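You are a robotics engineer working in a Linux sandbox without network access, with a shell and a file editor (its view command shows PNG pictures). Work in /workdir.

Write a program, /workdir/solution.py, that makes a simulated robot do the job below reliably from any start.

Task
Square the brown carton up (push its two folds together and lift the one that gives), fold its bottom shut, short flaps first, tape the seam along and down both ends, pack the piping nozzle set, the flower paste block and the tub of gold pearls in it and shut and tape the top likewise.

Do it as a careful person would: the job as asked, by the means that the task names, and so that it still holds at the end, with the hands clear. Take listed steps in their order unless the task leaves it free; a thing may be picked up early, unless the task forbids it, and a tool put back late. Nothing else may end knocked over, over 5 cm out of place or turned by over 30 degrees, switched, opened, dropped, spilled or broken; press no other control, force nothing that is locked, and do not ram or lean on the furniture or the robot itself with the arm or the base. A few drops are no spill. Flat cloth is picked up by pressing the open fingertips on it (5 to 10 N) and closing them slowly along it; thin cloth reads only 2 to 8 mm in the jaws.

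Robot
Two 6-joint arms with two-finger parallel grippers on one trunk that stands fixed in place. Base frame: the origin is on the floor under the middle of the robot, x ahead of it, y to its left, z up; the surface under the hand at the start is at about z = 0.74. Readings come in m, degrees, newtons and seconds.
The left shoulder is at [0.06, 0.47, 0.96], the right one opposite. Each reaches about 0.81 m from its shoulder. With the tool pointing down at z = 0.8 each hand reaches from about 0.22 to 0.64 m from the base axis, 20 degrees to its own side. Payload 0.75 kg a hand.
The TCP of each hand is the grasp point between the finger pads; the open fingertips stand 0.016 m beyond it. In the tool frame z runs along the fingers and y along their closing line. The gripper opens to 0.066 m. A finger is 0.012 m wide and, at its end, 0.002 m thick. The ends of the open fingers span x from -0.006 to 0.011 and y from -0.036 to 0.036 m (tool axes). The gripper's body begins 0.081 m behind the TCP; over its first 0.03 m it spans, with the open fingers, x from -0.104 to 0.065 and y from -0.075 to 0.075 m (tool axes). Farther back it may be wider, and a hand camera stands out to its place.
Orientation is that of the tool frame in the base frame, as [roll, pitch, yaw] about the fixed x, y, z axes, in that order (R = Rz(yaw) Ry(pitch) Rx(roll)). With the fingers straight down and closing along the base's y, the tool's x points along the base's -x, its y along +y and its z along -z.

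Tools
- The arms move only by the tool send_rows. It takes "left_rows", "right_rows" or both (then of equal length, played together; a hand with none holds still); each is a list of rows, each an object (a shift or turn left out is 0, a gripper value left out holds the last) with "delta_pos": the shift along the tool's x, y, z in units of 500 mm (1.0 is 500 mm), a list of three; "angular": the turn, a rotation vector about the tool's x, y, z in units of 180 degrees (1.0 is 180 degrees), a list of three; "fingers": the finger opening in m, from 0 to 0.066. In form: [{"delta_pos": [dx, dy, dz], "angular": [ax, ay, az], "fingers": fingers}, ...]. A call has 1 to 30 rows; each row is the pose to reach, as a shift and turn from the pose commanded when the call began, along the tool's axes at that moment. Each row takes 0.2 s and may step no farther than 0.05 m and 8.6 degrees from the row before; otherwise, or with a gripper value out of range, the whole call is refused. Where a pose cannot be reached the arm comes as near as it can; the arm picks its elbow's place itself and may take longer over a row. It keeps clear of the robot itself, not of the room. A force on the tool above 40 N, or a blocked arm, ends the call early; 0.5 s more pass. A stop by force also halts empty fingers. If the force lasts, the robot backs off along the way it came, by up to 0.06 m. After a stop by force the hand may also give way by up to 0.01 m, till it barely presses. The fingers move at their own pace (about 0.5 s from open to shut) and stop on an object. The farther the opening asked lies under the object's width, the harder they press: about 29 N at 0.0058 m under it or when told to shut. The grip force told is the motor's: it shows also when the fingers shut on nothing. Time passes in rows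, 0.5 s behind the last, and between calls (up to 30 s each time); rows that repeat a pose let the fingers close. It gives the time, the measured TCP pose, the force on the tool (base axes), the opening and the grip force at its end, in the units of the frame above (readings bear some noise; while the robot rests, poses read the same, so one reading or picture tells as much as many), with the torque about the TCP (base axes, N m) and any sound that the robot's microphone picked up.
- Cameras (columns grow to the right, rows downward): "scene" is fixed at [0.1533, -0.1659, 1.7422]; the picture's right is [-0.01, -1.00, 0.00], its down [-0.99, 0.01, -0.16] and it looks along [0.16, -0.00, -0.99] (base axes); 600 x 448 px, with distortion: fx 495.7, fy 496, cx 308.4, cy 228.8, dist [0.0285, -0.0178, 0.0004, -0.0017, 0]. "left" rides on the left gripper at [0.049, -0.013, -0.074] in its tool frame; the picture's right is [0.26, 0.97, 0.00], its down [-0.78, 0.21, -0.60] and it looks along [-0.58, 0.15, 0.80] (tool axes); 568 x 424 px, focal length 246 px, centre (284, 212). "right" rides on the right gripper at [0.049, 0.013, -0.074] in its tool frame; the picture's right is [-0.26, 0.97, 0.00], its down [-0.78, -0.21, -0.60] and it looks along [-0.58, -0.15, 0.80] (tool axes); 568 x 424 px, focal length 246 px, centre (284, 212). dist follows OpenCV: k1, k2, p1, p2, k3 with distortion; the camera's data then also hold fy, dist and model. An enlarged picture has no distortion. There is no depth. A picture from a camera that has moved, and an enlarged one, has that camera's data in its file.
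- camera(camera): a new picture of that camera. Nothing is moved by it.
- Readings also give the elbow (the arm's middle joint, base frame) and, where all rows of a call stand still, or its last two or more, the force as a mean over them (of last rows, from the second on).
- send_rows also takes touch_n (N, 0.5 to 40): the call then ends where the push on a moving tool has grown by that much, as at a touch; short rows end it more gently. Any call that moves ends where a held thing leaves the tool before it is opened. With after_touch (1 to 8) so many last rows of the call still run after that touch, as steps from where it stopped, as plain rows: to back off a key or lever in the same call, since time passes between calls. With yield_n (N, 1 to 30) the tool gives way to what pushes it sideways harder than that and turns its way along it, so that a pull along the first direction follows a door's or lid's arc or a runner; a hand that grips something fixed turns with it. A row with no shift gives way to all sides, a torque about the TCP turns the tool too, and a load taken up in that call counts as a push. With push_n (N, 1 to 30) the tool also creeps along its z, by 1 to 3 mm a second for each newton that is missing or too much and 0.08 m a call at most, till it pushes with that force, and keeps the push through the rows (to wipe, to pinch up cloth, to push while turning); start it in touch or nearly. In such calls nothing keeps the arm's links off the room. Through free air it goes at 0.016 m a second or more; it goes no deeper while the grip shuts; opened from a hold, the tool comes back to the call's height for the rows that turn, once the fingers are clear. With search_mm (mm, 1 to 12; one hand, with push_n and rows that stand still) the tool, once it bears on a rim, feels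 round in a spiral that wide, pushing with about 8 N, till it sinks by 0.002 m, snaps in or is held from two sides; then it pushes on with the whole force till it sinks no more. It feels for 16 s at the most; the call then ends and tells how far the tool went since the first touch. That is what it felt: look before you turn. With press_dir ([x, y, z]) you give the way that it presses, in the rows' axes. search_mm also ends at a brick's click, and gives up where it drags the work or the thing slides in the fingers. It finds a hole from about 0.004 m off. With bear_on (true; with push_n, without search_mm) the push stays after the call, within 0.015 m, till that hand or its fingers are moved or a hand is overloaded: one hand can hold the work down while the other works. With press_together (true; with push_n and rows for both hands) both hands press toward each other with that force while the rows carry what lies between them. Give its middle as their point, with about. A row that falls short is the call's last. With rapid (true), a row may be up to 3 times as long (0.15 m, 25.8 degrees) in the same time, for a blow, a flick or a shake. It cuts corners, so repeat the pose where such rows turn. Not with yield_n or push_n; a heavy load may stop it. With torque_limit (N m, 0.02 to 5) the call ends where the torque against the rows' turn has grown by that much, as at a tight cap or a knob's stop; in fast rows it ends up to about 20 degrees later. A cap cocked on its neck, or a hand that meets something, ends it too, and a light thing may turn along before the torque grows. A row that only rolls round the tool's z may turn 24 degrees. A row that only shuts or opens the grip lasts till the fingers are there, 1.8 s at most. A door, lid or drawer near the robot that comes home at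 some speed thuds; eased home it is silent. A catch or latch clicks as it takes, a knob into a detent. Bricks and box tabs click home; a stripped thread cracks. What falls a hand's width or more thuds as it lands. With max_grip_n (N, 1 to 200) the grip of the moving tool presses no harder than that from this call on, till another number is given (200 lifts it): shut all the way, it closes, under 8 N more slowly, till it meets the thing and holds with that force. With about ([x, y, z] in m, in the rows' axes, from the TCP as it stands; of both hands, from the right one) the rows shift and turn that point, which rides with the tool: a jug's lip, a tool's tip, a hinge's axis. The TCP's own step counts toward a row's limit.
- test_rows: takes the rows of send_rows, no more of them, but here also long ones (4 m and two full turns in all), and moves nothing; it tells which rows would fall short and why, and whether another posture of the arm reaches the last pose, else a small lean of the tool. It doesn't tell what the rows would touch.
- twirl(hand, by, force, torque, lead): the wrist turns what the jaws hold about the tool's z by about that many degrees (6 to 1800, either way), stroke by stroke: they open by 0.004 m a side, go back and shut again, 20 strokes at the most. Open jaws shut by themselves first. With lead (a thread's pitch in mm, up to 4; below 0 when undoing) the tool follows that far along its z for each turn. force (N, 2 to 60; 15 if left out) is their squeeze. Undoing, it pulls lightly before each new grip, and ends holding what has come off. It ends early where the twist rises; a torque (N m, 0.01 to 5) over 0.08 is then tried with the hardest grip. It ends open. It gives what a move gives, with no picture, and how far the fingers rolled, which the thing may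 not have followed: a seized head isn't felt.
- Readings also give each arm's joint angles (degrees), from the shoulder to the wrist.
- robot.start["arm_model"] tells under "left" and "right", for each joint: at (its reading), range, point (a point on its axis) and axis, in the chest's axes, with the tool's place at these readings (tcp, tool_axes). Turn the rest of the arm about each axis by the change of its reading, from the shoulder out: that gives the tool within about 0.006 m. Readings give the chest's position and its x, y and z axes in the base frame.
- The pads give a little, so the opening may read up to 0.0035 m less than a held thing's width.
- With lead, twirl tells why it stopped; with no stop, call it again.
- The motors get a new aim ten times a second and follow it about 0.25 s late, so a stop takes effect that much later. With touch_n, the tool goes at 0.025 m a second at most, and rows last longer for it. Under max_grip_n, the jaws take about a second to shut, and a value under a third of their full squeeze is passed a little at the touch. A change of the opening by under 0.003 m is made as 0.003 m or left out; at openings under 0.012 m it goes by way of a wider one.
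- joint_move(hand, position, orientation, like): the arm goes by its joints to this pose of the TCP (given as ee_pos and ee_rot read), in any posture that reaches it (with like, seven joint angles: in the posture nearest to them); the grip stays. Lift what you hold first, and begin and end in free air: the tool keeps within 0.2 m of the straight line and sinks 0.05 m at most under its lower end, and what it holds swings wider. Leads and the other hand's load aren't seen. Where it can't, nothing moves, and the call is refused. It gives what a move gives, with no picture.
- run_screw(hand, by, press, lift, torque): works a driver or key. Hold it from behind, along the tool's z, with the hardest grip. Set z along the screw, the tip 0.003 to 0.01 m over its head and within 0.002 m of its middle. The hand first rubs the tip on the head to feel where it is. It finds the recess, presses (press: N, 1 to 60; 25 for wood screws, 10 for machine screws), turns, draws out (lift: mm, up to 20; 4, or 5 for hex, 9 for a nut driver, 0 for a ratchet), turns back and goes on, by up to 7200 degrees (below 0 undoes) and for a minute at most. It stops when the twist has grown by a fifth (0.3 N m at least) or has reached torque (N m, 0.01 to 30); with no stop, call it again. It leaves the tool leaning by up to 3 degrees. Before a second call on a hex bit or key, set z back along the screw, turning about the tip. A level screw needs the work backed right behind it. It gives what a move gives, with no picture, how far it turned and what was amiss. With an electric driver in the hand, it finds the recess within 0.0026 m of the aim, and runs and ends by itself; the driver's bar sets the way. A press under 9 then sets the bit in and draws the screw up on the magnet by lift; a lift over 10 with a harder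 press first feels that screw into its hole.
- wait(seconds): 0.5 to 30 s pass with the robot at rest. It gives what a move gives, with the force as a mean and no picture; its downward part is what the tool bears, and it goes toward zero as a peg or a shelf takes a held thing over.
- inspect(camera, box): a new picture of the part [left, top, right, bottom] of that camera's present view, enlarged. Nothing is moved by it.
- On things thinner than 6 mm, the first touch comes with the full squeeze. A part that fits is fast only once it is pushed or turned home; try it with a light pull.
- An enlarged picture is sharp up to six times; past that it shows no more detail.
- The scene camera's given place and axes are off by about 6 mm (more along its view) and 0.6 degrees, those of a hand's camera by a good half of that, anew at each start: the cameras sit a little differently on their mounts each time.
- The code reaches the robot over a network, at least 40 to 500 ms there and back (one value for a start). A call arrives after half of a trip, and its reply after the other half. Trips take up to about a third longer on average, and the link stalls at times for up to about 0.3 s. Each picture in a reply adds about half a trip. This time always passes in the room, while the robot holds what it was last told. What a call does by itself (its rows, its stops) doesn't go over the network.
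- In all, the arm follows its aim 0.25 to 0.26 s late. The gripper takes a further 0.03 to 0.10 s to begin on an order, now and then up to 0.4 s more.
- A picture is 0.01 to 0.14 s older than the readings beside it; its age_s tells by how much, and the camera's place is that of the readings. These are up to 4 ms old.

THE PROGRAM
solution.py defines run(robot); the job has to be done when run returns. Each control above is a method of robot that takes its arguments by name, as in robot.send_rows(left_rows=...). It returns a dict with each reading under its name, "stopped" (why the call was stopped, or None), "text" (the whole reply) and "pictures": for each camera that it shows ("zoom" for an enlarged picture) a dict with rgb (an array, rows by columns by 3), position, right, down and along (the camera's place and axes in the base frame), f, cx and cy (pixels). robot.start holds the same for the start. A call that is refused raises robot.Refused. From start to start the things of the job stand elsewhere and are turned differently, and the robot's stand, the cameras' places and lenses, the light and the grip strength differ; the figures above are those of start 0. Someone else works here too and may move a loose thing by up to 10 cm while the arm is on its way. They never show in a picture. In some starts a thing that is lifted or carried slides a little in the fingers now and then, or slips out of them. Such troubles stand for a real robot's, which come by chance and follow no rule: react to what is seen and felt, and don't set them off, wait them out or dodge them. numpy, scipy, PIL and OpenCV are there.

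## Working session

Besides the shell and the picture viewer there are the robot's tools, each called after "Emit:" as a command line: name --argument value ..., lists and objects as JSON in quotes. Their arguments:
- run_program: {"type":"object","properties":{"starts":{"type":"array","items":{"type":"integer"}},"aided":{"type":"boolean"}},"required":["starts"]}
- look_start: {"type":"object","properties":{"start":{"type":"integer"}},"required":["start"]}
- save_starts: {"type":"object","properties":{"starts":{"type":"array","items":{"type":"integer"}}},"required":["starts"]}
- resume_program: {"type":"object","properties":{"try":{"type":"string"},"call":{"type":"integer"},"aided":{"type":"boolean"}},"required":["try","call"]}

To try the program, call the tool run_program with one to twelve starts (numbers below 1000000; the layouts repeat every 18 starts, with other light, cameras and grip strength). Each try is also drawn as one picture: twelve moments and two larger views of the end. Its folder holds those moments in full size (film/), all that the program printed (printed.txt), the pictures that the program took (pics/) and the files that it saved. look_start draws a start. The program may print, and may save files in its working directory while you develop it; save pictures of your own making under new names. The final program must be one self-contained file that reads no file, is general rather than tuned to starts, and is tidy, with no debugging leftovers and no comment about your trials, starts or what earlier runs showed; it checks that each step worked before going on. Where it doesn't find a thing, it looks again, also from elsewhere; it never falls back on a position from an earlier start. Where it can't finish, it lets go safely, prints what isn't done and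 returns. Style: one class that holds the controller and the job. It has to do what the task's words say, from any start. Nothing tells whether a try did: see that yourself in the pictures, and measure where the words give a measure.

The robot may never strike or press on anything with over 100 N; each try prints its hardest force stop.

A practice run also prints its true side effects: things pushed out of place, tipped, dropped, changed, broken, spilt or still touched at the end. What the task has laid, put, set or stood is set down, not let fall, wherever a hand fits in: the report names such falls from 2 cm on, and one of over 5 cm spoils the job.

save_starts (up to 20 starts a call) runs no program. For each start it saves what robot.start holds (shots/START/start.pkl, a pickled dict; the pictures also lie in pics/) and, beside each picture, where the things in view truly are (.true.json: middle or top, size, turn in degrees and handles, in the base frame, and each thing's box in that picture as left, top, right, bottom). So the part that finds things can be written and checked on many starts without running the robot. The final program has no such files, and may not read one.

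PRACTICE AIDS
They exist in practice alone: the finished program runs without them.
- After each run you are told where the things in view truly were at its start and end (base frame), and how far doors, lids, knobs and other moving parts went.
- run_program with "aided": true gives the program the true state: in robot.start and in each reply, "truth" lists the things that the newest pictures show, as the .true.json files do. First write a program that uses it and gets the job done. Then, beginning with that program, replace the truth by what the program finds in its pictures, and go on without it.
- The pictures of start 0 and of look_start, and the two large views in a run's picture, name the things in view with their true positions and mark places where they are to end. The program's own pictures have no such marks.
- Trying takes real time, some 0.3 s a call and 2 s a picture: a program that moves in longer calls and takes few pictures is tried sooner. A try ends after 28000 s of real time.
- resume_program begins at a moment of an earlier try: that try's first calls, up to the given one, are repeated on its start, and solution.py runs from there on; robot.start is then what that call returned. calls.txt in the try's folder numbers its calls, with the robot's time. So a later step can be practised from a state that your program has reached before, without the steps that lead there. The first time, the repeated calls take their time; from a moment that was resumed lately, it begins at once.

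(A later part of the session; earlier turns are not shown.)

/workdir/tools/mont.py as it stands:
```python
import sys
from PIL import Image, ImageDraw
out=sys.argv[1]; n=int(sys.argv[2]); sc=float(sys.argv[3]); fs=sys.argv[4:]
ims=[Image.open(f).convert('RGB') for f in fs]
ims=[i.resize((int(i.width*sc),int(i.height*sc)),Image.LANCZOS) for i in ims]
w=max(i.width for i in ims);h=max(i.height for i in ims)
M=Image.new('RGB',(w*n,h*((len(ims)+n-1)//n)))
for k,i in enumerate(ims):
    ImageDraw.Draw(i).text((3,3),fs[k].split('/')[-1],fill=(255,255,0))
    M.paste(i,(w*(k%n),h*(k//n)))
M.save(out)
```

View /workdir/out/m.png

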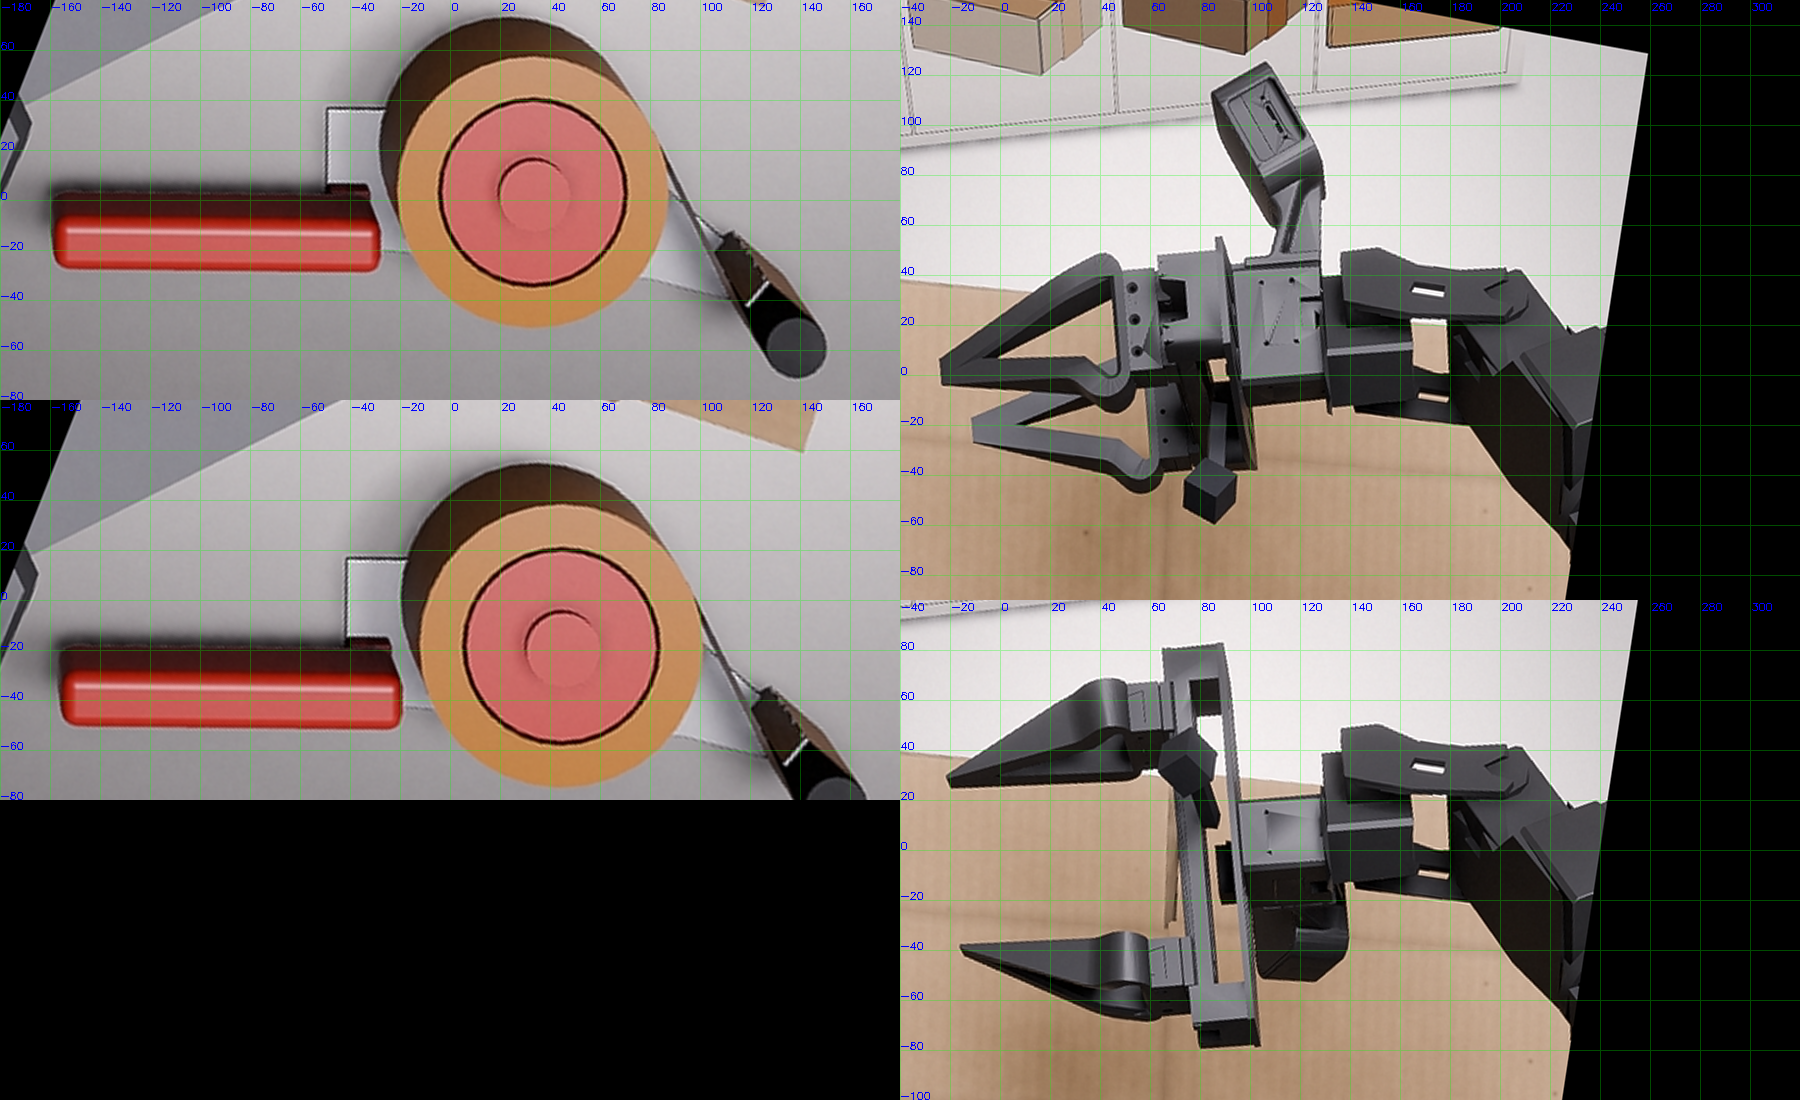

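```bash
cd /workdir
cat > tools/dev.py <<'EOF'
import numpy as np, pickle, time, json
from scipy.spatial.transform import Rotation as Rot
np.set_printoptions(precision=4,suppress=True,linewidth=200)
X,Y,Z=np.eye(3)
def V(*a): return np.array(a,float)
def unit(v): v=np.array(v,float); return v/np.linalg.norm(v)
def rpy(a): return Rot.from_euler('xyz',a,degrees=True).as_matrix()
def rv(axis,deg): return Rot.from_rotvec(np.radians(deg)*unit(axis)).as_matrix()
def frame(z,x):
    z=unit(z); x=unit(np.array(x,float)-z*np.dot(x,z)); return np.column_stack([x,np.cross(z,x),z])
DOWN=np.diag([-1.,1,-1])
TIP=V(0.0025,0,0.016)
HANDS=('left','right')
class B:
    def __init__(s,robot,state=None):
        s.r=robot; s.last=robot.start; s.n=0; s.log=[]
        s.cmd={h:s.pose(h) for h in HANDS}; s.truth={}; s.mem={}
        if state: s.cmd=state['cmd']; s.n=state['n']; s.truth=state['truth']; s.mem=state['mem']
        s.eat(robot.start)
    def eat(s,r):
        for t in r.get('truth',[]) or []: s.truth[t['name'].replace('brown carton ','')]=t
        s.seen=[t['name'].replace('brown carton ','') for t in r.get('truth',[]) or []]
    def call(s,name,**kw):
        r=getattr(s.r,name)(**kw); s.n+=1; s.eat(r)
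        if 'left_ee_pos' in r:
            s.last=r; s.log.append((s.n,name,{h:s.cmd[h] for h in HANDS},{k:v for k,v in r.items() if k not in('pictures','text')}))
        return r
    def mark(s,name):
        pickle.dump(dict(cmd=s.cmd,n=s.n,truth=s.truth,mem=s.mem),open(f'state_{name}.pkl','wb')); print('MARK',name,s.n)
        pickle.dump(s.log,open('log.pkl','wb'))
    def pose(s,h): return np.array(s.last[h+'_ee_pos']),rpy(s.last[h+'_ee_rot'])
    def rows(s,h,path):
        p0,R0=s.cmd[h]; out=[]
        for p,R,f in path:
            d={'delta_pos':(R0.T@(p-p0)/0.5).tolist(),'angular':(Rot.from_matrix(R0.T@R).as_rotvec()/np.pi).tolist()}
            if f is not None: d['fingers']=float(f)
            out.append(d)
        return out
    def go(s,left=None,right=None,step=0.03,astep=7,hold=0,quiet=False,**kw):
        W={h:(w if isinstance(w,list) else [w]) for h,w in(('left',left),('right',right)) if w is not None}
        m=max(len(w) for w in W.values()); P={h:[] for h in W}; cur=dict(s.cmd)
        for i in range(m):
            seg={}; n=1
            for h,w in W.items():
                t=tuple(w[min(i,len(w)-1)])+(None,None); p0,R0=cur[h]
                p=p0 if t[0] is None else np.array(t[0],float); R=R0 if t[1] is None else t[1]
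                d=Rot.from_matrix(R0.T@R).as_rotvec(); seg[h]=(p0,R0,p,d,t[2]); cur[h]=(p,R)
                n=int(max(n,np.ceil(np.linalg.norm(p-p0)/step-1e-6),np.ceil(np.degrees(np.linalg.norm(d))/astep-1e-6)))
            for h,(p0,R0,p,d,f) in seg.items():
                P[h]+=[(p0+(p-p0)*k/n,R0@Rot.from_rotvec(d*k/n).as_matrix(),f) for k in range(1,n+1)]
        for h in P: P[h]+=[P[h][-1]]*hold
        ok=True
        for i in range(0,len(next(iter(P.values()))),30):
            a={h+'_rows':s.rows(h,P[h][i:i+30]) for h in P}
            for h in P: s.cmd[h]=P[h][i:i+30][-1][:2]
            r=s.call('send_rows',**a,**kw)
            extra=[l for l in r['text'].split('\n') if not l.startswith(('clock','left_','right_','chest','left joints allow','right joints allow'))]
            if extra: print('  !!',s.n,extra)
            if r['stopped']: print('  STOP',r['stopped']); ok=False; break
        if not quiet:
            for h in P: s.rep(h)
        return ok
    def jm(s,h,p,R,like=None):
        kw={} if like is None else {'like':like}
        s.cmd[h]=(np.array(p,float),R)
        s.call('joint_move',hand=h,position=list(map(float,p)),orientation=Rot.from_matrix(R).as_euler('xyz',degrees=True).tolist(),**kw); s.rep(h)
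    def rep(s,h):
        p,R=s.pose(h); pc,Rc=s.cmd[h]
        print(f"{s.n} {h[0].upper()} p{np.round(p*1e3).astype(int)} e{np.round((p-pc)*1e3).astype(int)} a{np.round(np.degrees(Rot.from_matrix(R@Rc.T).as_rotvec()),1)} F{np.round(s.last[h+'_contact_force']).astype(int)} o{s.last[h+'_opening']*1e3:.1f} q{np.round(np.delete(s.last[h+'_joint angles'],2)).astype(int)}")
    def pic(s,cam='scene',box=None):
        if box is None: return s.call('camera',camera=cam)['pictures'][cam]
        return s.call('inspect',camera=cam,box=[int(b) for b in box])['pictures']['zoom']
    def zoom(s,p,half=0.2):
        c=s.mem.setdefault('scene',None) or {k:v for k,v in s.r.start['pictures']['scene'].items() if k!='rgb'}; s.mem['scene']=c
        d=np.array(p)-c['position']; z=d@c['along']; u=c['f']*(d@c['right'])/z+c['cx']; v=c['f']*(d@c['down'])/z+c['cy']; w=c['f']*half/z
        return s.pic('scene',[max(0,u-w*4/3),max(0,v-w),min(599,u+w*4/3),min(447,v+w)])
    def tr(s):
        o=[]
        for k in s.seen:
            t=s.truth[k]
            if 'now' in t: o.append(''.join(w[0] for w in k.split()).upper().replace('F','f',0)+('' if 'flap' in k else '')+f"={t['now']:.0f}")
            elif k in('brown carton','red tape gun'): o.append(f"{k[-6:]}{np.round(np.array(t['centre'])*1e3).astype(int)}y{t['yaw']:.0f}t{t['tilt']:.0f}")
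        print('   T',' '.join(sorted(o)))
def tip(p,R,f=None): return (np.array(p,float)-R@TIP,R,f)
EOF
cat > tools/mk.py <<'EOF'
import sys,base64
# mk.py exp.py [state.pkl]
src=open('/workdir/tools/dev.py').read()
st='None'
if len(sys.argv)>2: st='pickle.loads(__import__("base64").b64decode(%r))'%base64.b64encode(open(sys.argv[2],'rb').read())
src+='\nSTATE='+st+'\n'+open(sys.argv[1]).read()
open('/workdir/solution.py','w').write(src)
EOF
mkdir -p exp; cat > exp/e1.py <<'EOF'
def run(robot):
    b=B(robot,STATE)
    c=V(0.451,-0.134,0.74); u=V(np.cos(np.radians(89)),np.sin(np.radians(89)),0); v=np.cross(u,Z)
    Lf=c+0.105*u; Rf=c-0.255*u
    def RL(t): return frame(rv(v,-t)@-Z,u)   # housing inside
    def RL(t): return frame(rv(v,-t)@-Z,-v)
    def RR(t): return frame(rv(v,t)@-Z,-v)
    print(RL(20)[:,2],RR(20)[:,2])
    b.go(left=tip(Lf+0.02*u+0.1*Z,RL(25),0),right=tip(Rf-0.012*u+0.1*Z,RR(10),0))
    b.go(left=tip(Lf+0.015*u+0.02*Z,RL(25),0),right=tip(Rf-0.012*u+0.02*Z,RR(10),0))
    b.go(left=tip(Lf+0.015*u-0.003*Z,RL(25),0),right=tip(Rf-0.012*u-0.003*Z,RR(10),0),step=0.01)
    b.zoom(c-0.075*u,0.2); b.pic('left'); b.pic('right'); b.tr()
    b.mark('a')
    for d in (0.0,0.005,0.01,0.015):
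        b.go(left=tip(Lf-d*u-0.000*Z,RL(25),0),right=tip(Rf+d*u+0.001*Z,RR(15),0),step=0.005); b.tr()
    H=c-0.105*u
    for ph in (5,10,20,30,45,60):
        a=np.radians(ph)
        b.go(left=tip(Lf-0.01*u+0.000*Z,RL(25+ph/3),0),right=tip(H-(0.15*np.cos(a)-0.015)*u+(0.145*np.sin(a))*Z,RR(15),0),step=0.01); b.tr()
        if ph in(20,45,60): b.zoom(c-0.075*u,0.2)
    b.mark('b')
EOF
python3 tools/mk.py exp/e1.py
```

```text
(no output)
```

Emit:
run_program --starts '[6]' --aided true

```text
start 6: the program ran to its end; ended at 17 s after 19 calls; force stops 0; side effects: kit carton is still touched; kit carton right is still touched; kit carton left is still touched; kit paste is still touched; picture: runs/004_start6/film.png
truly, at the start (base frame, m): piping nozzle set middle [0.331, 0.064, 0.76], turned 118.0 degrees; brown carton inside top [0.406, -0.133, 0.818], turned -91.0 degrees; flower paste block middle [0.442, 0.145, 0.757], turned -42.0 degrees; tub of gold pearls middle [0.561, 0.1, 0.772], turned -102.0 degrees; brown carton back bottom flap middle [0.358, -0.282, 0.751], turned to 0.0 degrees (shut 90.0, open 0.0); brown carton front bottom flap middle [0.362, -0.132, 0.742], turned to 0.0 degrees (shut 90.0, open 0.0); brown carton left bottom flap middle [0.367, -0.102, 0.748], turned to 0.0 degrees (shut 90.0, open 0.0); brown carton back wall middle [0.447, -0.284, 0.751], turned to 178.0 degrees (shut 90.0, open 0.0); brown carton left wall middle [0.452, -0.104, 0.748], turned to 2.0 degrees (shut 90.0, open 0.0); brown carton back top flap middle [0.536, -0.287, 0.751], turned to 0.0 degrees (shut 90.0, open 0.0); brown carton front top flap middle [0.54, -0.137, 0.742], turned to 0.0 degrees (shut 90.0, open 0.0);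 brown carton left top flap middle [0.537, -0.107, 0.748], turned to 0.0 degrees (shut 90.0, open 0.0); red tape gun middle [0.456, -0.496, 0.769], turned 16.0 degrees; carton leaflet middle [0.758, -0.135, 0.873], turned -79.0 degrees
truly, at the end (base frame, m): brown carton middle [0.48, -0.116, 0.782], turned -96.0 degrees; piping nozzle set middle [0.331, 0.064, 0.76], turned 118.0 degrees; brown carton inside top [0.437, -0.09, 0.855], turned -96.0 degrees; flower paste block middle [0.449, 0.156, 0.757], turned -39.0 degrees; tub of gold pearls middle [0.561, 0.1, 0.772], turned -102.0 degrees; brown carton right wall middle [0.463, -0.287, 0.835], turned to 2.0 degrees (shut 90.0, open 0.0); brown carton left wall middle [0.483, -0.085, 0.78], turned to 2.0 degrees (shut 90.0, open 0.0); brown carton back wall middle [0.466, -0.257, 0.833], turned to 178.0 degrees (shut 90.0, open 0.0); brown carton right top flap middle [0.548, -0.295, 0.836], turned to -0.0 degrees (shut 90.0, open 0.0); brown carton left top flap middle [0.568, -0.093, 0.781], turned to 0.0 degrees (shut 90.0, open 0.0); brown carton left bottom flap middle [0.399, -0.077, 0.779], turned to 0.0 degrees (shut 90.0, open 0.0); brown carton right bottom flap middle [0.379, -0.279, 0.834], turned to -0.0 degrees (shut 90.0, open 0.0); brown carton back top flap middle [0.555, -0.265, 0.834], turned to 0.0 degrees (shut 90.0, open 0.0); brown carton front top flap middle [0.569, -0.124, 0.783], turned to 0.1 degrees (shut 90.0, open 0.0); brown carton back bottom flap middle [0.378, -0.248, 0.832], turned to 0.0 degrees (shut 90.0, open 0.0); brown carton front bottom flap middle [0.392, -0.108, 0.781], turned to 0.0 degrees (shut 90.0, open 0.0)
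truly, parts that move: brown carton back bottom flap turns from 90 (shut) to 0 (open) degrees: 0 at the start, 0 to 0 on the way, 0 at the end; brown carton front bottom flap turns from 90 (shut) to 0 (open) degrees: 0 at the start, 0 to 0 on the way, 0 at the end; brown carton left bottom flap turns from 90 (shut) to 0 (open) degrees: 0 at the start, 0 to 0 on the way, 0 at the end; brown carton back wall turns from 90 (shut) to 0 (open) degrees: 178 at the start, 178 to 178 on the way, 178 at the end; brown carton left wall turns from 90 (shut) to 0 (open) degrees: 2 at the start, 2 to 2 on the way, 2 at the end; brown carton back top flap turns from 90 (shut) to 0 (open) degrees: 0 at the start, 0 to 0 on the way, 0 at the end; brown carton front top flap turns from 90 (shut) to 0 (open) degrees: 0 at the start, 0 to 0.1 on the way, 0.1 at the end; brown carton left top flap turns from 90 (shut) to 0 (open) degrees: 0 at the start, 0 to 0 on the way, 0 at the end
RW=2 carton[ 456 -131  742]y-93t0 pe gun[ 458 -499  769]y15t0
9 L p[470 -18 754] e[15 15  0] a[0.6 0.1 1.1] F[-11  17   6] o0.0 q[45 64 47 21 54 34]
9 R p[ 452 -397  759] e[  3 -14   2] a[ 0.4 -0.  -1.7] F[-2 -7  6] o0.0 q[  3  31 111  25  39 -14]
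   T BBF=0 BTF=0 BW=178 FBF=0 FTF=0 LBF=0 LTF=0 LW=2 RW=2 carton[ 460 -132  742]y-93t0 pe gun[ 458 -499  769]y15t0
10 L p[474 -18 755] e[19 19  0] a[0.8 0.1 1.6] F[-11  19   6] o0.0 q[44 64 45 21 55 35]
10 R p[ 452 -397  759] e[  3 -19   2] a[ 0.3  0.1 -2.3] F[ -2 -10   8] o0.0 q[  3  31 111  24  39 -13]
   T BBF=0 BTF=0 BW=178 FBF=0 FTF=0 LBF=0 LTF=0 LW=2 RW=2 carton[ 463 -132  742]y-94t0 pe gun[ 458 -499  769]y15t0
11 L p[474 -18 754] e[19 14  0] a[ 0.6 -0.1  1.8] F[ 9 -1  5] o0.0 q[44 63 48 23 52 33]
11 R p[ 450 -397  760] e[  1 -19  -8] a[ 0.   0.9 -2.5] F[ 3 -8 -6] o0.0 q[  3  31 111  24  40 -12]
   T BBF=0 BTF=0 BW=178 FBF=0 FTF=0 LBF=0 LTF=0 LW=2 RW=2 carton[ 463 -132  742]y-95t0 pe gun[ 458 -499  769]y15t0
12 L p[474 -17 754] e[19 14 -1] a[ 0.4 -0.1  1.6] F[7 0 7] o0.0 q[44 63 50 26 50 30]
12 R p[ 449 -395  771] e[ -1 -19 -10] a[ 0.   1.2 -2.5] F[ 1 -9 -6] o0.0 q[  3  29 111  23  42 -10]
   T BBF=0 BTF=0 BW=178 FBF=0 FTF=0 LBF=0 LTF=0 LW=2 RW=2 carton[ 462 -132  745]y-95t2 pe gun[ 458 -499  769]y15t0
13 L p[474 -17 753] e[19 14 -1] a[0.3 0.3 1.8] F[7 1 6] o0.0 q[43 62 54 32 47 25]
13 R p[ 448 -392  795] e[ -1 -23 -10] a[-0.2  1.5 -2.9] F[  0 -10  -4] o0.0 q[  4  26 111  21  45  -7]
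   T BBF=0 BTF=0 BW=178 FBF=0 FTF=0 LBF=0 LTF=0 LW=2 RW=2 carton[ 462 -132  752]y-95t6 pe gun[ 458 -499  769]y15t0
15 L p[474 -16 752] e[19 14 -1] a[0.5 0.2 1.8] F[8 1 4] o0.0 q[42 60 57 37 44 20]
15 R p[ 450 -386  818] e[  1 -28 -10] a[-0.5  1.4 -3.2] F[ -1 -12  -4] o0.0 q[  5  23 110  20  48  -4]
   T BBF=0 BTF=0 BW=178 FBF=0 FTF=0 LBF=0 LTF=0 LW=2 RW=2 carton[ 463 -131  759]y-95t9 pe gun[ 458 -499  769]y15t0
16 L p[474 -14 751] e[19 15 -1] a[ 0.3 -0.   1.7] F[7 2 7] o0.0 q[41 60 62 48 40  9]
16 R p[ 456 -376  850] e[  6 -42  -8] a[-1.2  1.  -3.7] F[ -1 -16  -1] o0.0 q[  7  20 107  17  53   1]
   T BBF=0 BTF=0 BW=178 FBF=0 FTF=0 LBF=0 LTF=0 LW=2 RW=2 carton[ 465 -127  768]y-94t14 pe gun[ 458 -499  769]y15t0
18 L p[491  -3 762] e[36 25 10] a[-0.1  1.4  6. ] F[ 4 10 18] o0.0 q[38 58 65 58 39  2]
18 R p[ 463 -360  872] e[ 13 -57  -9] a[-2.   0.7 -5. ] F[ -3 -21   0] o0.0 q[  9  18 104  15  56   7]
   T BBF=0 BTF=0 BW=178 FBF=0 FTF=0 LBF=0 LTF=0 LW=2 RBF=-0 RW=2 carton[ 480 -116  782]y-96t16 pe gun[ 458 -499  769]y15t0
MARK b 19
```

```bash
cd /workdir; cat > tools/last.sh <<'EOF'
#!/bin/bash
# last.sh [ncols] [scale] : print log of the newest run and montage its pictures
cd /workdir; R=$(ls -d runs/* | tail -1); echo $R; head -c ${3:-5000} $R/printed.txt
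python3 tools/mont.py out/m.png ${1:-3} ${2:-0.8} $(ls $R/pics/*.png | grep -v /000_)
EOF
chmod +x tools/last.sh; tools/last.sh 3 0.9 1500
```

```text
runs/004_start6
[-0.006  -0.342  -0.9397] [ 0.006   0.342  -0.9397]
1 L p[454   0 855] e[-1  2  0] a[ 0.2  0.3 -0. ] F[-7  8  1] o0.0 q[44 48 57 21 59 35]
1 R p[ 448 -402  859] e[0 1 4] a[ 0.6 -0.1 -0.2] F[-1  0  2] o0.0 q[  5  17 108  13  54  -2]
2 L p[457  -7 779] e[1 1 5] a[-0.1  0.3  0.3] F[-3  3  2] o0.0 q[44 56 56 23 52 32]
2 R p[ 452 -402  780] e[3 2 4] a[ 0.5 -0.2  0. ] F[1 0 2] o0.0 q[  5  27 111  16  42  -6]
3 L p[456  -7 755] e[0 0 4] a[0.  0.3 0.2] F[-4  5  3] o0.0 q[45 59 56 24 50 31]
3 R p[ 452 -397  759] e[3 7 6] a[ 0.7 -0.6  0.3] F[0 2 7] o0.0 q[  5  30 111  17  39  -8]
   T BBF=0 BTF=0 BW=178 FBF=0 FTF=0 LBF=0 LTF=0 LW=2 RW=2 carton[ 451 -133  743]y-91t0 pe gun[ 456 -493  771]y15t6
MARK a 6
7 L p[459 -17 755] e[4 5 0] a[0.2 0.2 0.3] F[-9 12  3] o0.0 q[45 61 51 23 52 33]
7 R p[ 452 -397  759] e[ 3 -4  2] a[ 0.4 -0.2 -0.5] F[-4 -2  3] o0.0 q[  3  31 111  24  39 -15]
   T BBF=0 BTF=0 BW=178 FBF=0 FTF=0 LBF=0 LTF=0 LW=2 RW=2 carton[ 453 -131  742]y-92t0 pe gun[ 458 -499  769]y15t0
8 L p[464 -17 755] e[ 9 10  0] a[0.5 0.2 0.8] F[-10  14   4] o0.0 q[45 62 49 22 53 34]
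8 R p[ 452 -397  759] e[ 3 -9  2] a[ 0.4 -0.1 -1. ] F[-3 -6  5] o0.0 q[  3  31 111  25  39 -14]
   T BBF=0 BTF=0 BW=178 FBF=0 FTF=0 LBF=0 LTF=0 LW=2 RW=2 carton[ 456 -131  742]y-93t0 pe gun[ 458 -499  769]y15t0
9 L p[470 -18 754] e[15 15  0] a[0.6 0.1 1.1] F[-11  17   6] o0.0 q[45 64 47 21 54 34]
9 R p[ 452 -397  759] e[  3 -14   2] a[ 0.4 -0.  -1.7] F[-2 -7  6] o0.0 q[  3  31 111  25  39 -14]
   T BBF=0 BTF=0 BW=178
```

View /workdir/out/m.png

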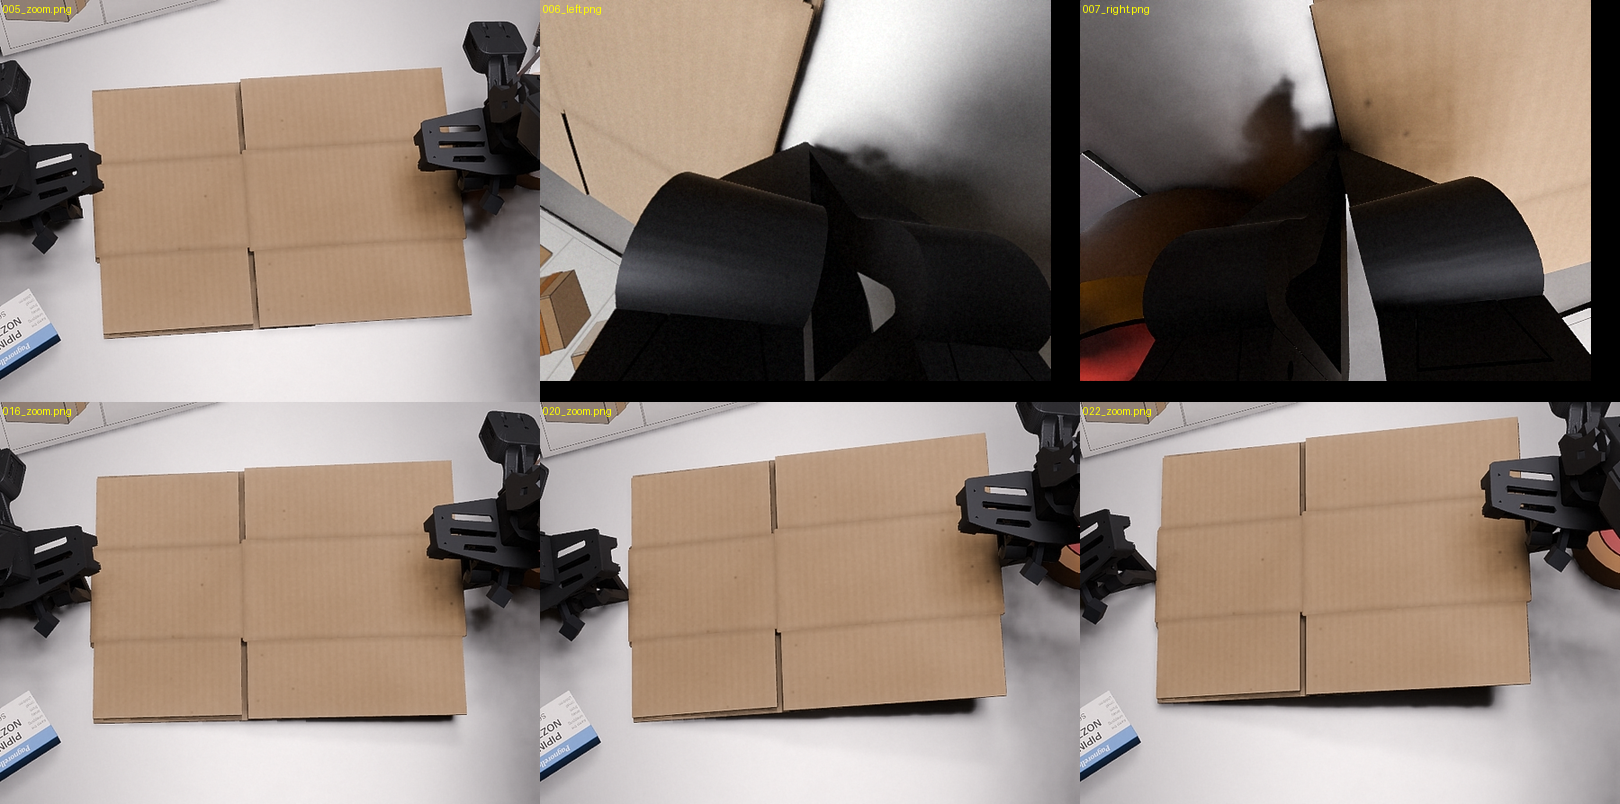

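```bash
cd /workdir; cat > exp/e2.py <<'EOF'
def run(robot):
    b=B(robot,STATE)
    def geo():
        t=b.truth['brown carton']; a=np.radians(t['yaw']+180); c=V(*t['centre'][:2],0.74); u=V(np.cos(a),np.sin(a),0); return c,u,np.cross(u,Z)
    b.go(left=(V(0.35,0.25,0.95),DOWN,0),right=(V(0.4,-0.35,0.95),DOWN,0)); b.pic()
    c,u,v=geo()
    # side: which finger side faces the carton; s=+1 left hand, -1 right hand
    def RT(s,t,side):
        z=rv(v,-s*t)@-Z
        return frame(z,-s*u) if side=='x' else frame(z,-v)
    Rf=c-0.255*u
    R=RT(-1,0,'y')
    b.go(right=[tip(Rf-0.02*u+0.1*Z,R),tip(Rf-0.02*u+0.0*Z,R)],step=0.02)
    b.go(right=[tip(Rf+0.04*u+0.0*Z,R),tip(Rf+0.02*u+0.0*Z,R),tip(Rf+0.02*u+0.1*Z,R)],step=0.02); b.tr()
    b.mark('a')
    for (sl,tl,hl,sr,tr,hr) in [('x',20,-0.004,'x',20,0.002),('y',30,-0.004,'y',30,0.004),('x',20,-0.004,'y',30,-0.004)]:
        c,u,v=geo(); Lf=c+0.105*u; Rf=c-0.255*u
        RL,RR=RT(1,tl,sl),RT(-1,tr,sr)
        b.go(left=tip(Lf+0.015*u+0.1*Z,RL),right=tip(Rf-0.015*u+0.1*Z,RR),quiet=True)
        b.go(left=tip(Lf+0.015*u+hl*Z,RL),right=tip(Rf-0.015*u+hr*Z,RR),step=0.02)
        for d in (0.005,0.02,0.035,0.05):
            b.go(left=tip(Lf-d*u+hl*Z,RL),right=tip(Rf+d*u+hr*Z,RR),step=0.005); b.tr()
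            if d==0.02: b.pic('left',[184,80,384,230]); b.pic('right',[184,80,384,230]); b.pic()
            if b.truth['left wall']['now']>4: break
        if b.truth['left wall']['now']>4: break
        b.go(left=[tip(Lf+0.015*u+hl*Z,RL),tip(Lf+0.015*u+0.1*Z,RL)],right=[tip(Rf-0.015*u+hr*Z,RR),tip(Rf-0.015*u+0.1*Z,RR)],step=0.02,quiet=True)
    b.pic()
    b.mark('b')
EOF
python3 tools/mk.py exp/e2.py
```

```text
(no output)
```

Emit:
run_program --starts '[15]' --aided true

```text
start 15: the program ran to its end; ended at 48 s after 35 calls; force stops 1, the hardest at 40 N; side effects: none; picture: runs/005_start15/film.png
truly, at the start (base frame, m): brown carton middle [0.429, 0.009, 0.742], turned -82.0 degrees; piping nozzle set middle [0.338, 0.259, 0.76], turned -52.0 degrees; brown carton inside top [0.385, 0.002, 0.818], turned -82.0 degrees; flower paste block middle [0.457, 0.253, 0.757], turned 19.0 degrees; tub of gold pearls middle [0.557, 0.218, 0.772], turned -65.0 degrees; brown carton back bottom flap middle [0.363, -0.153, 0.751], turned to 0.0 degrees (shut 90.0, open 0.0); brown carton back wall middle [0.451, -0.14, 0.751], turned to 178.0 degrees (shut 90.0, open 0.0); brown carton front bottom flap middle [0.341, -0.004, 0.742], turned to 0.0 degrees (shut 90.0, open 0.0); brown carton left bottom flap middle [0.34, 0.026, 0.748], turned to 0.0 degrees (shut 90.0, open 0.0); brown carton left wall middle [0.424, 0.038, 0.748], turned to 2.0 degrees (shut 90.0, open 0.0); brown carton back top flap middle [0.539, -0.127, 0.751], turned to 0.0 degrees (shut 90.0, open 0.0); brown carton front top flap middle [0.517, 0.022, 0.742], turned to 0.0 degrees (shut 90.0, open 0.0); brown carton left top flap middle [0.508, 0.051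, 0.748], turned to 0.0 degrees (shut 90.0, open 0.0); red tape gun middle [0.421, -0.368, 0.769], turned 25.0 degrees; carton leaflet middle [0.738, -0.047, 0.873], turned -94.0 degrees
truly, at the end (base frame, m): brown carton middle [0.451, -0.021, 0.742], turned -78.0 degrees; piping nozzle set middle [0.338, 0.259, 0.76], turned -52.0 degrees; brown carton inside top [0.407, -0.03, 0.818], turned -78.0 degrees; flower paste block middle [0.457, 0.253, 0.757], turned 19.0 degrees; tub of gold pearls middle [0.557, 0.218, 0.772], turned -65.0 degrees; brown carton right wall middle [0.488, -0.197, 0.744], turned to 2.0 degrees (shut 90.0, open 0.0); brown carton back wall middle [0.482, -0.167, 0.751], turned to 178.0 degrees (shut 90.0, open 0.0); red tape gun middle [0.451, -0.402, 0.769], turned 51.0 degrees; brown carton right bottom flap middle [0.405, -0.215, 0.744], turned to -0.0 degrees (shut 90.0, open 0.0); brown carton back bottom flap middle [0.395, -0.186, 0.751], turned to 0.0 degrees (shut 90.0, open 0.0); brown carton back top flap middle [0.569, -0.149, 0.751], turned to 0.0 degrees (shut 90.0, open 0.0); brown carton left wall middle [0.444, 0.009, 0.748], turned to 2.0 degrees (shut 90.0, open 0.0); brown carton left top flap middle [0.527, 0.026, 0.748], turned to 0.0 degrees (shut 90.0, open 0.0); brown carton left bottom flap middle [0.361, -0.009, 0.748], turned to 0.0 degrees (shut 90.0, open 0.0); brown carton front top flap middle [0.538, -0.002, 0.742], turned to 0.0 degrees (shut 90.0, open 0.0); brown carton front bottom flap middle [0.364, -0.039, 0.742], turned to 0.1 degrees (shut 90.0, open 0.0)
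truly, parts that move: brown carton back bottom flap turns from 90 (shut) to 0 (open) degrees: 0 at the start, 0 to 0 on the way, 0 at the end; brown carton back wall turns from 90 (shut) to 0 (open) degrees: 178 at the start, 178 to 178 on the way, 178 at the end; brown carton front bottom flap turns from 90 (shut) to 0 (open) degrees: 0 at the start, 0 to 0.1 on the way, 0.1 at the end; brown carton left bottom flap turns from 90 (shut) to 0 (open) degrees: 0 at the start, 0 to 0 on the way, 0 at the end; brown carton left wall turns from 90 (shut) to 0 (open) degrees: 2 at the start, 2 to 2 on the way, 2 at the end; brown carton back top flap turns from 90 (shut) to 0 (open) degrees: 0 at the start, 0 to 0 on the way, 0 at the end; brown carton front top flap turns from 90 (shut) to 0 (open) degrees: 0 at the start, 0 to 0 on the way, 0 at the end; brown carton left top flap turns from 90 (shut) to 0 (open) degrees: 0 at the start, 0 to 0 on the way, 0 at the end
r: 1, the hardest at 40 N']
22 L p[422 144 760] e[ 3 20 10] a[ 0.2 -0.1  1. ] F[-5  4  3] o0.0 q[ 34  36 106  53  25   0]
22 R p[ 487 -192  766] e[  4 -16   8] a[ 0.4 -0.1 -0.7] F[-5 -6  5] o0.0 q[ 22  44  86  40  51 -16]
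   T BBF=0 BTF=0 BW=178 FBF=0 FTF=0 LBF=0 LTF=0 LW=2 RW=2 carton[439  28 742]y-78t0 pe gun[ 437 -364  769]y44t0
  !! 23 ['stops so far: 1, the hardest at 40 N']
23 L p[426 129 760] e[ 3 20 10] a[ 0.2 -0.2  1.1] F[-5  4  3] o0.0 q[ 36  37 103  50  25   5]
23 R p[ 484 -176  766] e[  4 -16   9] a[ 0.5 -0.3 -0.7] F[-6 -5  6] o0.0 q[ 24  45  85  40  50 -14]
   T BBF=0 BTF=0 BW=178 FBF=0 FTF=0 LBF=0 LTF=0 LW=2 RW=2 carton[443  13 742]y-78t0 pe gun[ 445 -356  769]y50t0
  !! 24 ['stops so far: 1, the hardest at 40 N']
  !! 25 ['stops so far: 1, the hardest at 40 N']
  !! 26 ['stops so far: 1, the hardest at 40 N']
26 L p[422 155 764] e[ 6 17 14] a[-0.3 -0.4  0.7] F[0 0 2] o0.0 q[ 36  35 102  27  30 116]
26 R p[ 509 -268  768] e[ 6 -9 18] a[ 0.7 -0.2 -1.8] F[-8 -3 20] o0.0 q[ 12  44  87  39  55 -22]
  !! 27 ['stops so far: 1, the hardest at 40 N']
27 L p[424 138 761] e[ 3 20 10] a[-0.1 -0.2  0.8] F[-6  4  1] o0.0 q[ 37  37  99  25  31 120]
27 R p[ 513 -263  768] e[ 14 -24  18] a[ 0.6 -0.8 -3.2] F[-7 -6 19] o0.0 q[ 13  44  87  39  53 -21]
   T BBF=0 BTF=0 BW=178 FBF=0 FTF=0 LBF=0 LTF=0 LW=2 RW=2 carton[443  13 742]y-78t0 pe gun[ 452 -403  769]y49t0
  !! 28 ['stops so far: 1, the hardest at 40 N']
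28 L p[428 124 760] e[ 4 20 10] a[ 0.  -0.1  0.8] F[-6  4  2] o0.0 q[ 38  39  95  24  32 123]
28 R p[ 512 -247  768] e[ 16 -23  18] a[ 0.7 -1.6 -2.1] F[-3 -6 17] o0.0 q[ 15  44  86  39  52 -21]
   T BBF=0 BTF=0 BW=178 FBF=0 FTF=0 LBF=0 LTF=0 LW=2 RW=2 carton[444   5 742]y-78t0 pe gun[ 453 -390  769]y51t0
  !! 32 ['stops so far: 1, the hardest at 40 N']
32 L p[431 110 760] e[ 4 21 10] a[ 0.  -0.2  0.9] F[-6  5  2] o0.0 q[ 40  40  92  22  33 125]
32 R p[ 508 -232  768] e[ 15 -23  18] a[ 0.7 -1.8 -1.6] F[-3 -6 16] o0.0 q[ 17  44  86  40  52 -20]
   T BBF=0 BTF=0 BW=178 FBF=0 FTF=0 LBF=0 LTF=0 LW=2 RW=2 carton[447  -9 742]y-78t0 pe gun[ 451 -377  769]y52t0
  !! 33 ['stops so far: 1, the hardest at 40 N']
33 L p[435  98 759] e[ 5 24  9] a[0.4 0.1 1. ] F[-6  8  2] o0.0 q[ 40  42  89  20  35 128]
33 R p[ 507 -221  768] e[ 17 -26  18] a[ 0.6 -1.7 -2. ] F[-3 -7 16] o0.0 q[ 18  44  86  40  51 -18]
   T BBF=0 BTF=0 BW=178 FBF=0 FTF=0 LBF=0 LTF=0 LW=2 RW=2 carton[451 -21 742]y-78t0 pe gun[ 451 -368  769]y54t0
  !! 34 ['stops so far: 1, the hardest at 40 N']
MARK b 35
```

```bash
cd /workdir; tools/last.sh 3 0.8 3300
```

```text
runs/005_start15
1 L p[352 250 955] e[2 1 5] a[-0.1 -0.3 -0.1] F[0 0 3] o0.0 q[ 37   4 105   0  70  37]
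1 R p[ 400 -348  946] e[ 0  3 -4] a[ 0.   0.8 -0.3] F[6 2 0] o0.0 q[ 20   5 106   0  70  20]
3 R p[ 472 -260  761] e[2 3 5] a[ 0.6 -0.1 -0.3] F[ 0 -1  3] o0.0 q[27 39 92  1 49 18]
4 R p[ 459 -224  844] e[ -6   0 -12] a[-0.2  1.6 -0.1] F[ 0  1 -4] o0.0 q[32 32 86  1 64 23]
   T BBF=0 BTF=0 BW=178 FBF=0 FTF=0 LBF=0 LTF=0 LW=2 carton[424  46 742]y-82t0 pe gun[ 421 -368  769]y25t0
MARK a 4
6 L p[410 172 759] e[ 4 -1  9] a[-0.2 -0.4 -0.2] F[-5  6 15] o0.0 q[ 34  34 106  31  30 106]
6 R p[ 464 -226  762] e[2 3 6] a[ 0.7 -0.4  0.1] F[2 0 2] o0.0 q[23 38 96 29 44 84]
  !! 7 ['stops so far: 1, the hardest at 40 N', 'stopped in row 4 (left hand): the force on the tool passed its limit at 40 N (the readings are from after the stop); the commanded pose is now the measured one']
  STOP stopped in row 4 (left hand): the force on the tool passed its limit at 40 N (the readings are from after the stop); the commanded pose is now the measured one
7 L p[414 169 759] e[ 5 16  9] a[ 0.  -0.1  0.8] F[ 6 -4  1] o0.2 q[ 34  34 105  30  30 108]
7 R p[ 462 -219  759] e[  2 -10   3] a[0.3 0.  0. ] F[ 1  1 -2] o0.0 q[24 39 95 29 44 85]
   T BBF=0 BTF=0 BW=178 FBF=0 FTF=0 LBF=0 LTF=0 LW=2 carton[424  49 742]y-82t0 pe gun[ 421 -368  769]y25t0
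  !! 8 ['stops so far: 1, the hardest at 40 N']
8 L p[417 167 759] e[ 6 29  9] a[0.6 0.2 1.8] F[-8 10  4] o0.0 q[ 34  35 104  28  31 111]
8 R p[ 465 -219  760] e[  7 -25   3] a[ 0.1  0.1 -1.4] F[-4 -9  2] o0.0 q[24 39 95 28 44 87]
   T BBF=0 BTF=0 BW=178 FBF=0 FTF=0 LBF=0 LTF=0 LW=2 carton[427  48 742]y-83t0 pe gun[ 421 -368  769]y25t0
  !! 12 ['stops so far: 1, the hardest at 40 N']
12 L p[425 163 759] e[12 40  9] a[1.  0.6 2.7] F[-12  19  12] o0.0 q[ 34  36 101  26  32 114]
12 R p[ 472 -222  759] e[ 16 -43   3] a[-0.5 -0.1 -3. ] F[ -4 -16   3] o0.0 q[23 40 94 27 44 89]
   T BBF=0 BTF=0 BW=178 FBF=0 FTF=0 LBF=0 LTF=0 LW=2 carton[436  44 742]y-83t0 pe gun[ 421 -368  769]y25t0
  !! 13 ['stops so far: 1, the hardest at 40 N']
13 L p[432 160 759] e[17 51  9] a[1.4 1.  3.3] F[-16  26  18] o0.0 q[ 34  37  98  24  34 117]
13 R p[ 481 -225  758] e[ 27 -60   2] a[-1.  -0.3 -4.6] F[ -3 -21   4] o0.0 q[23 40 92 26 44 91]
   T BBF=0 BTF=0 BW=178 FBF=0 FTF=0 LBF=0 LTF=0 LW=2 carton[443  41 742]y-83t0 pe gun[ 421 -368  769]y25t0
  !! 14 ['stops so far: 1, the hardest at 40 N']
  !! 15 ['stops so far: 1, the hardest at 40 N']
  !! 16 ['stops so far: 1, the hardest at 40 N']
16 L p[412 188 763] e[ 3 16 13] a[-0.2 -0.4  0.5] F[1 0 3] o0.0 q[ 29  32 114  61  25 -13]
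16 R p[ 494 -234  767] e[ 1 -9  9] a[ 0.6 -0.2 -0.1] F[-2 -1  2] o0.0 q[ 17  44  88  40  53 -21]
  !! 17 ['stops so far: 1, the hardest at 40 N']
17 L p[416 172 762] e[ 3 19 12] a[0.1 0.  0.9] F[-4  2  3] o0.0 q[ 31  33 111  58  25  -8]
17 R p[ 492 -220  765] e[  3 -15   7] a[ 0.4 -0.  -0.8] F[-6 -3  5] o0.0 q[ 18  44  88  40  52 -19]
   T BBF=0 BTF=0 BW=178 FBF=0 FTF=0 LBF=0 LTF=0 LW=2 carton[433  47 742]y-78t0 pe gun[ 423 -368  769]y28t0
  !! 18 ['stops so far: 1, the hardest at 40 N']
18 L p[418 159 761] e[ 2 20 11] a[0.2 0.1 0.9] F[-4  3  3] o0.0 q[ 33  34 109  56  25  -4]
18 R p[ 490 -206  766] e[  5 -15   8] a[ 0.5 -0.2 -0.9] F[-6 -4  5] o0.0 q[ 20  44  87  40  51 -17]
   T BBF=0 BTF=0 BW=178 F
```

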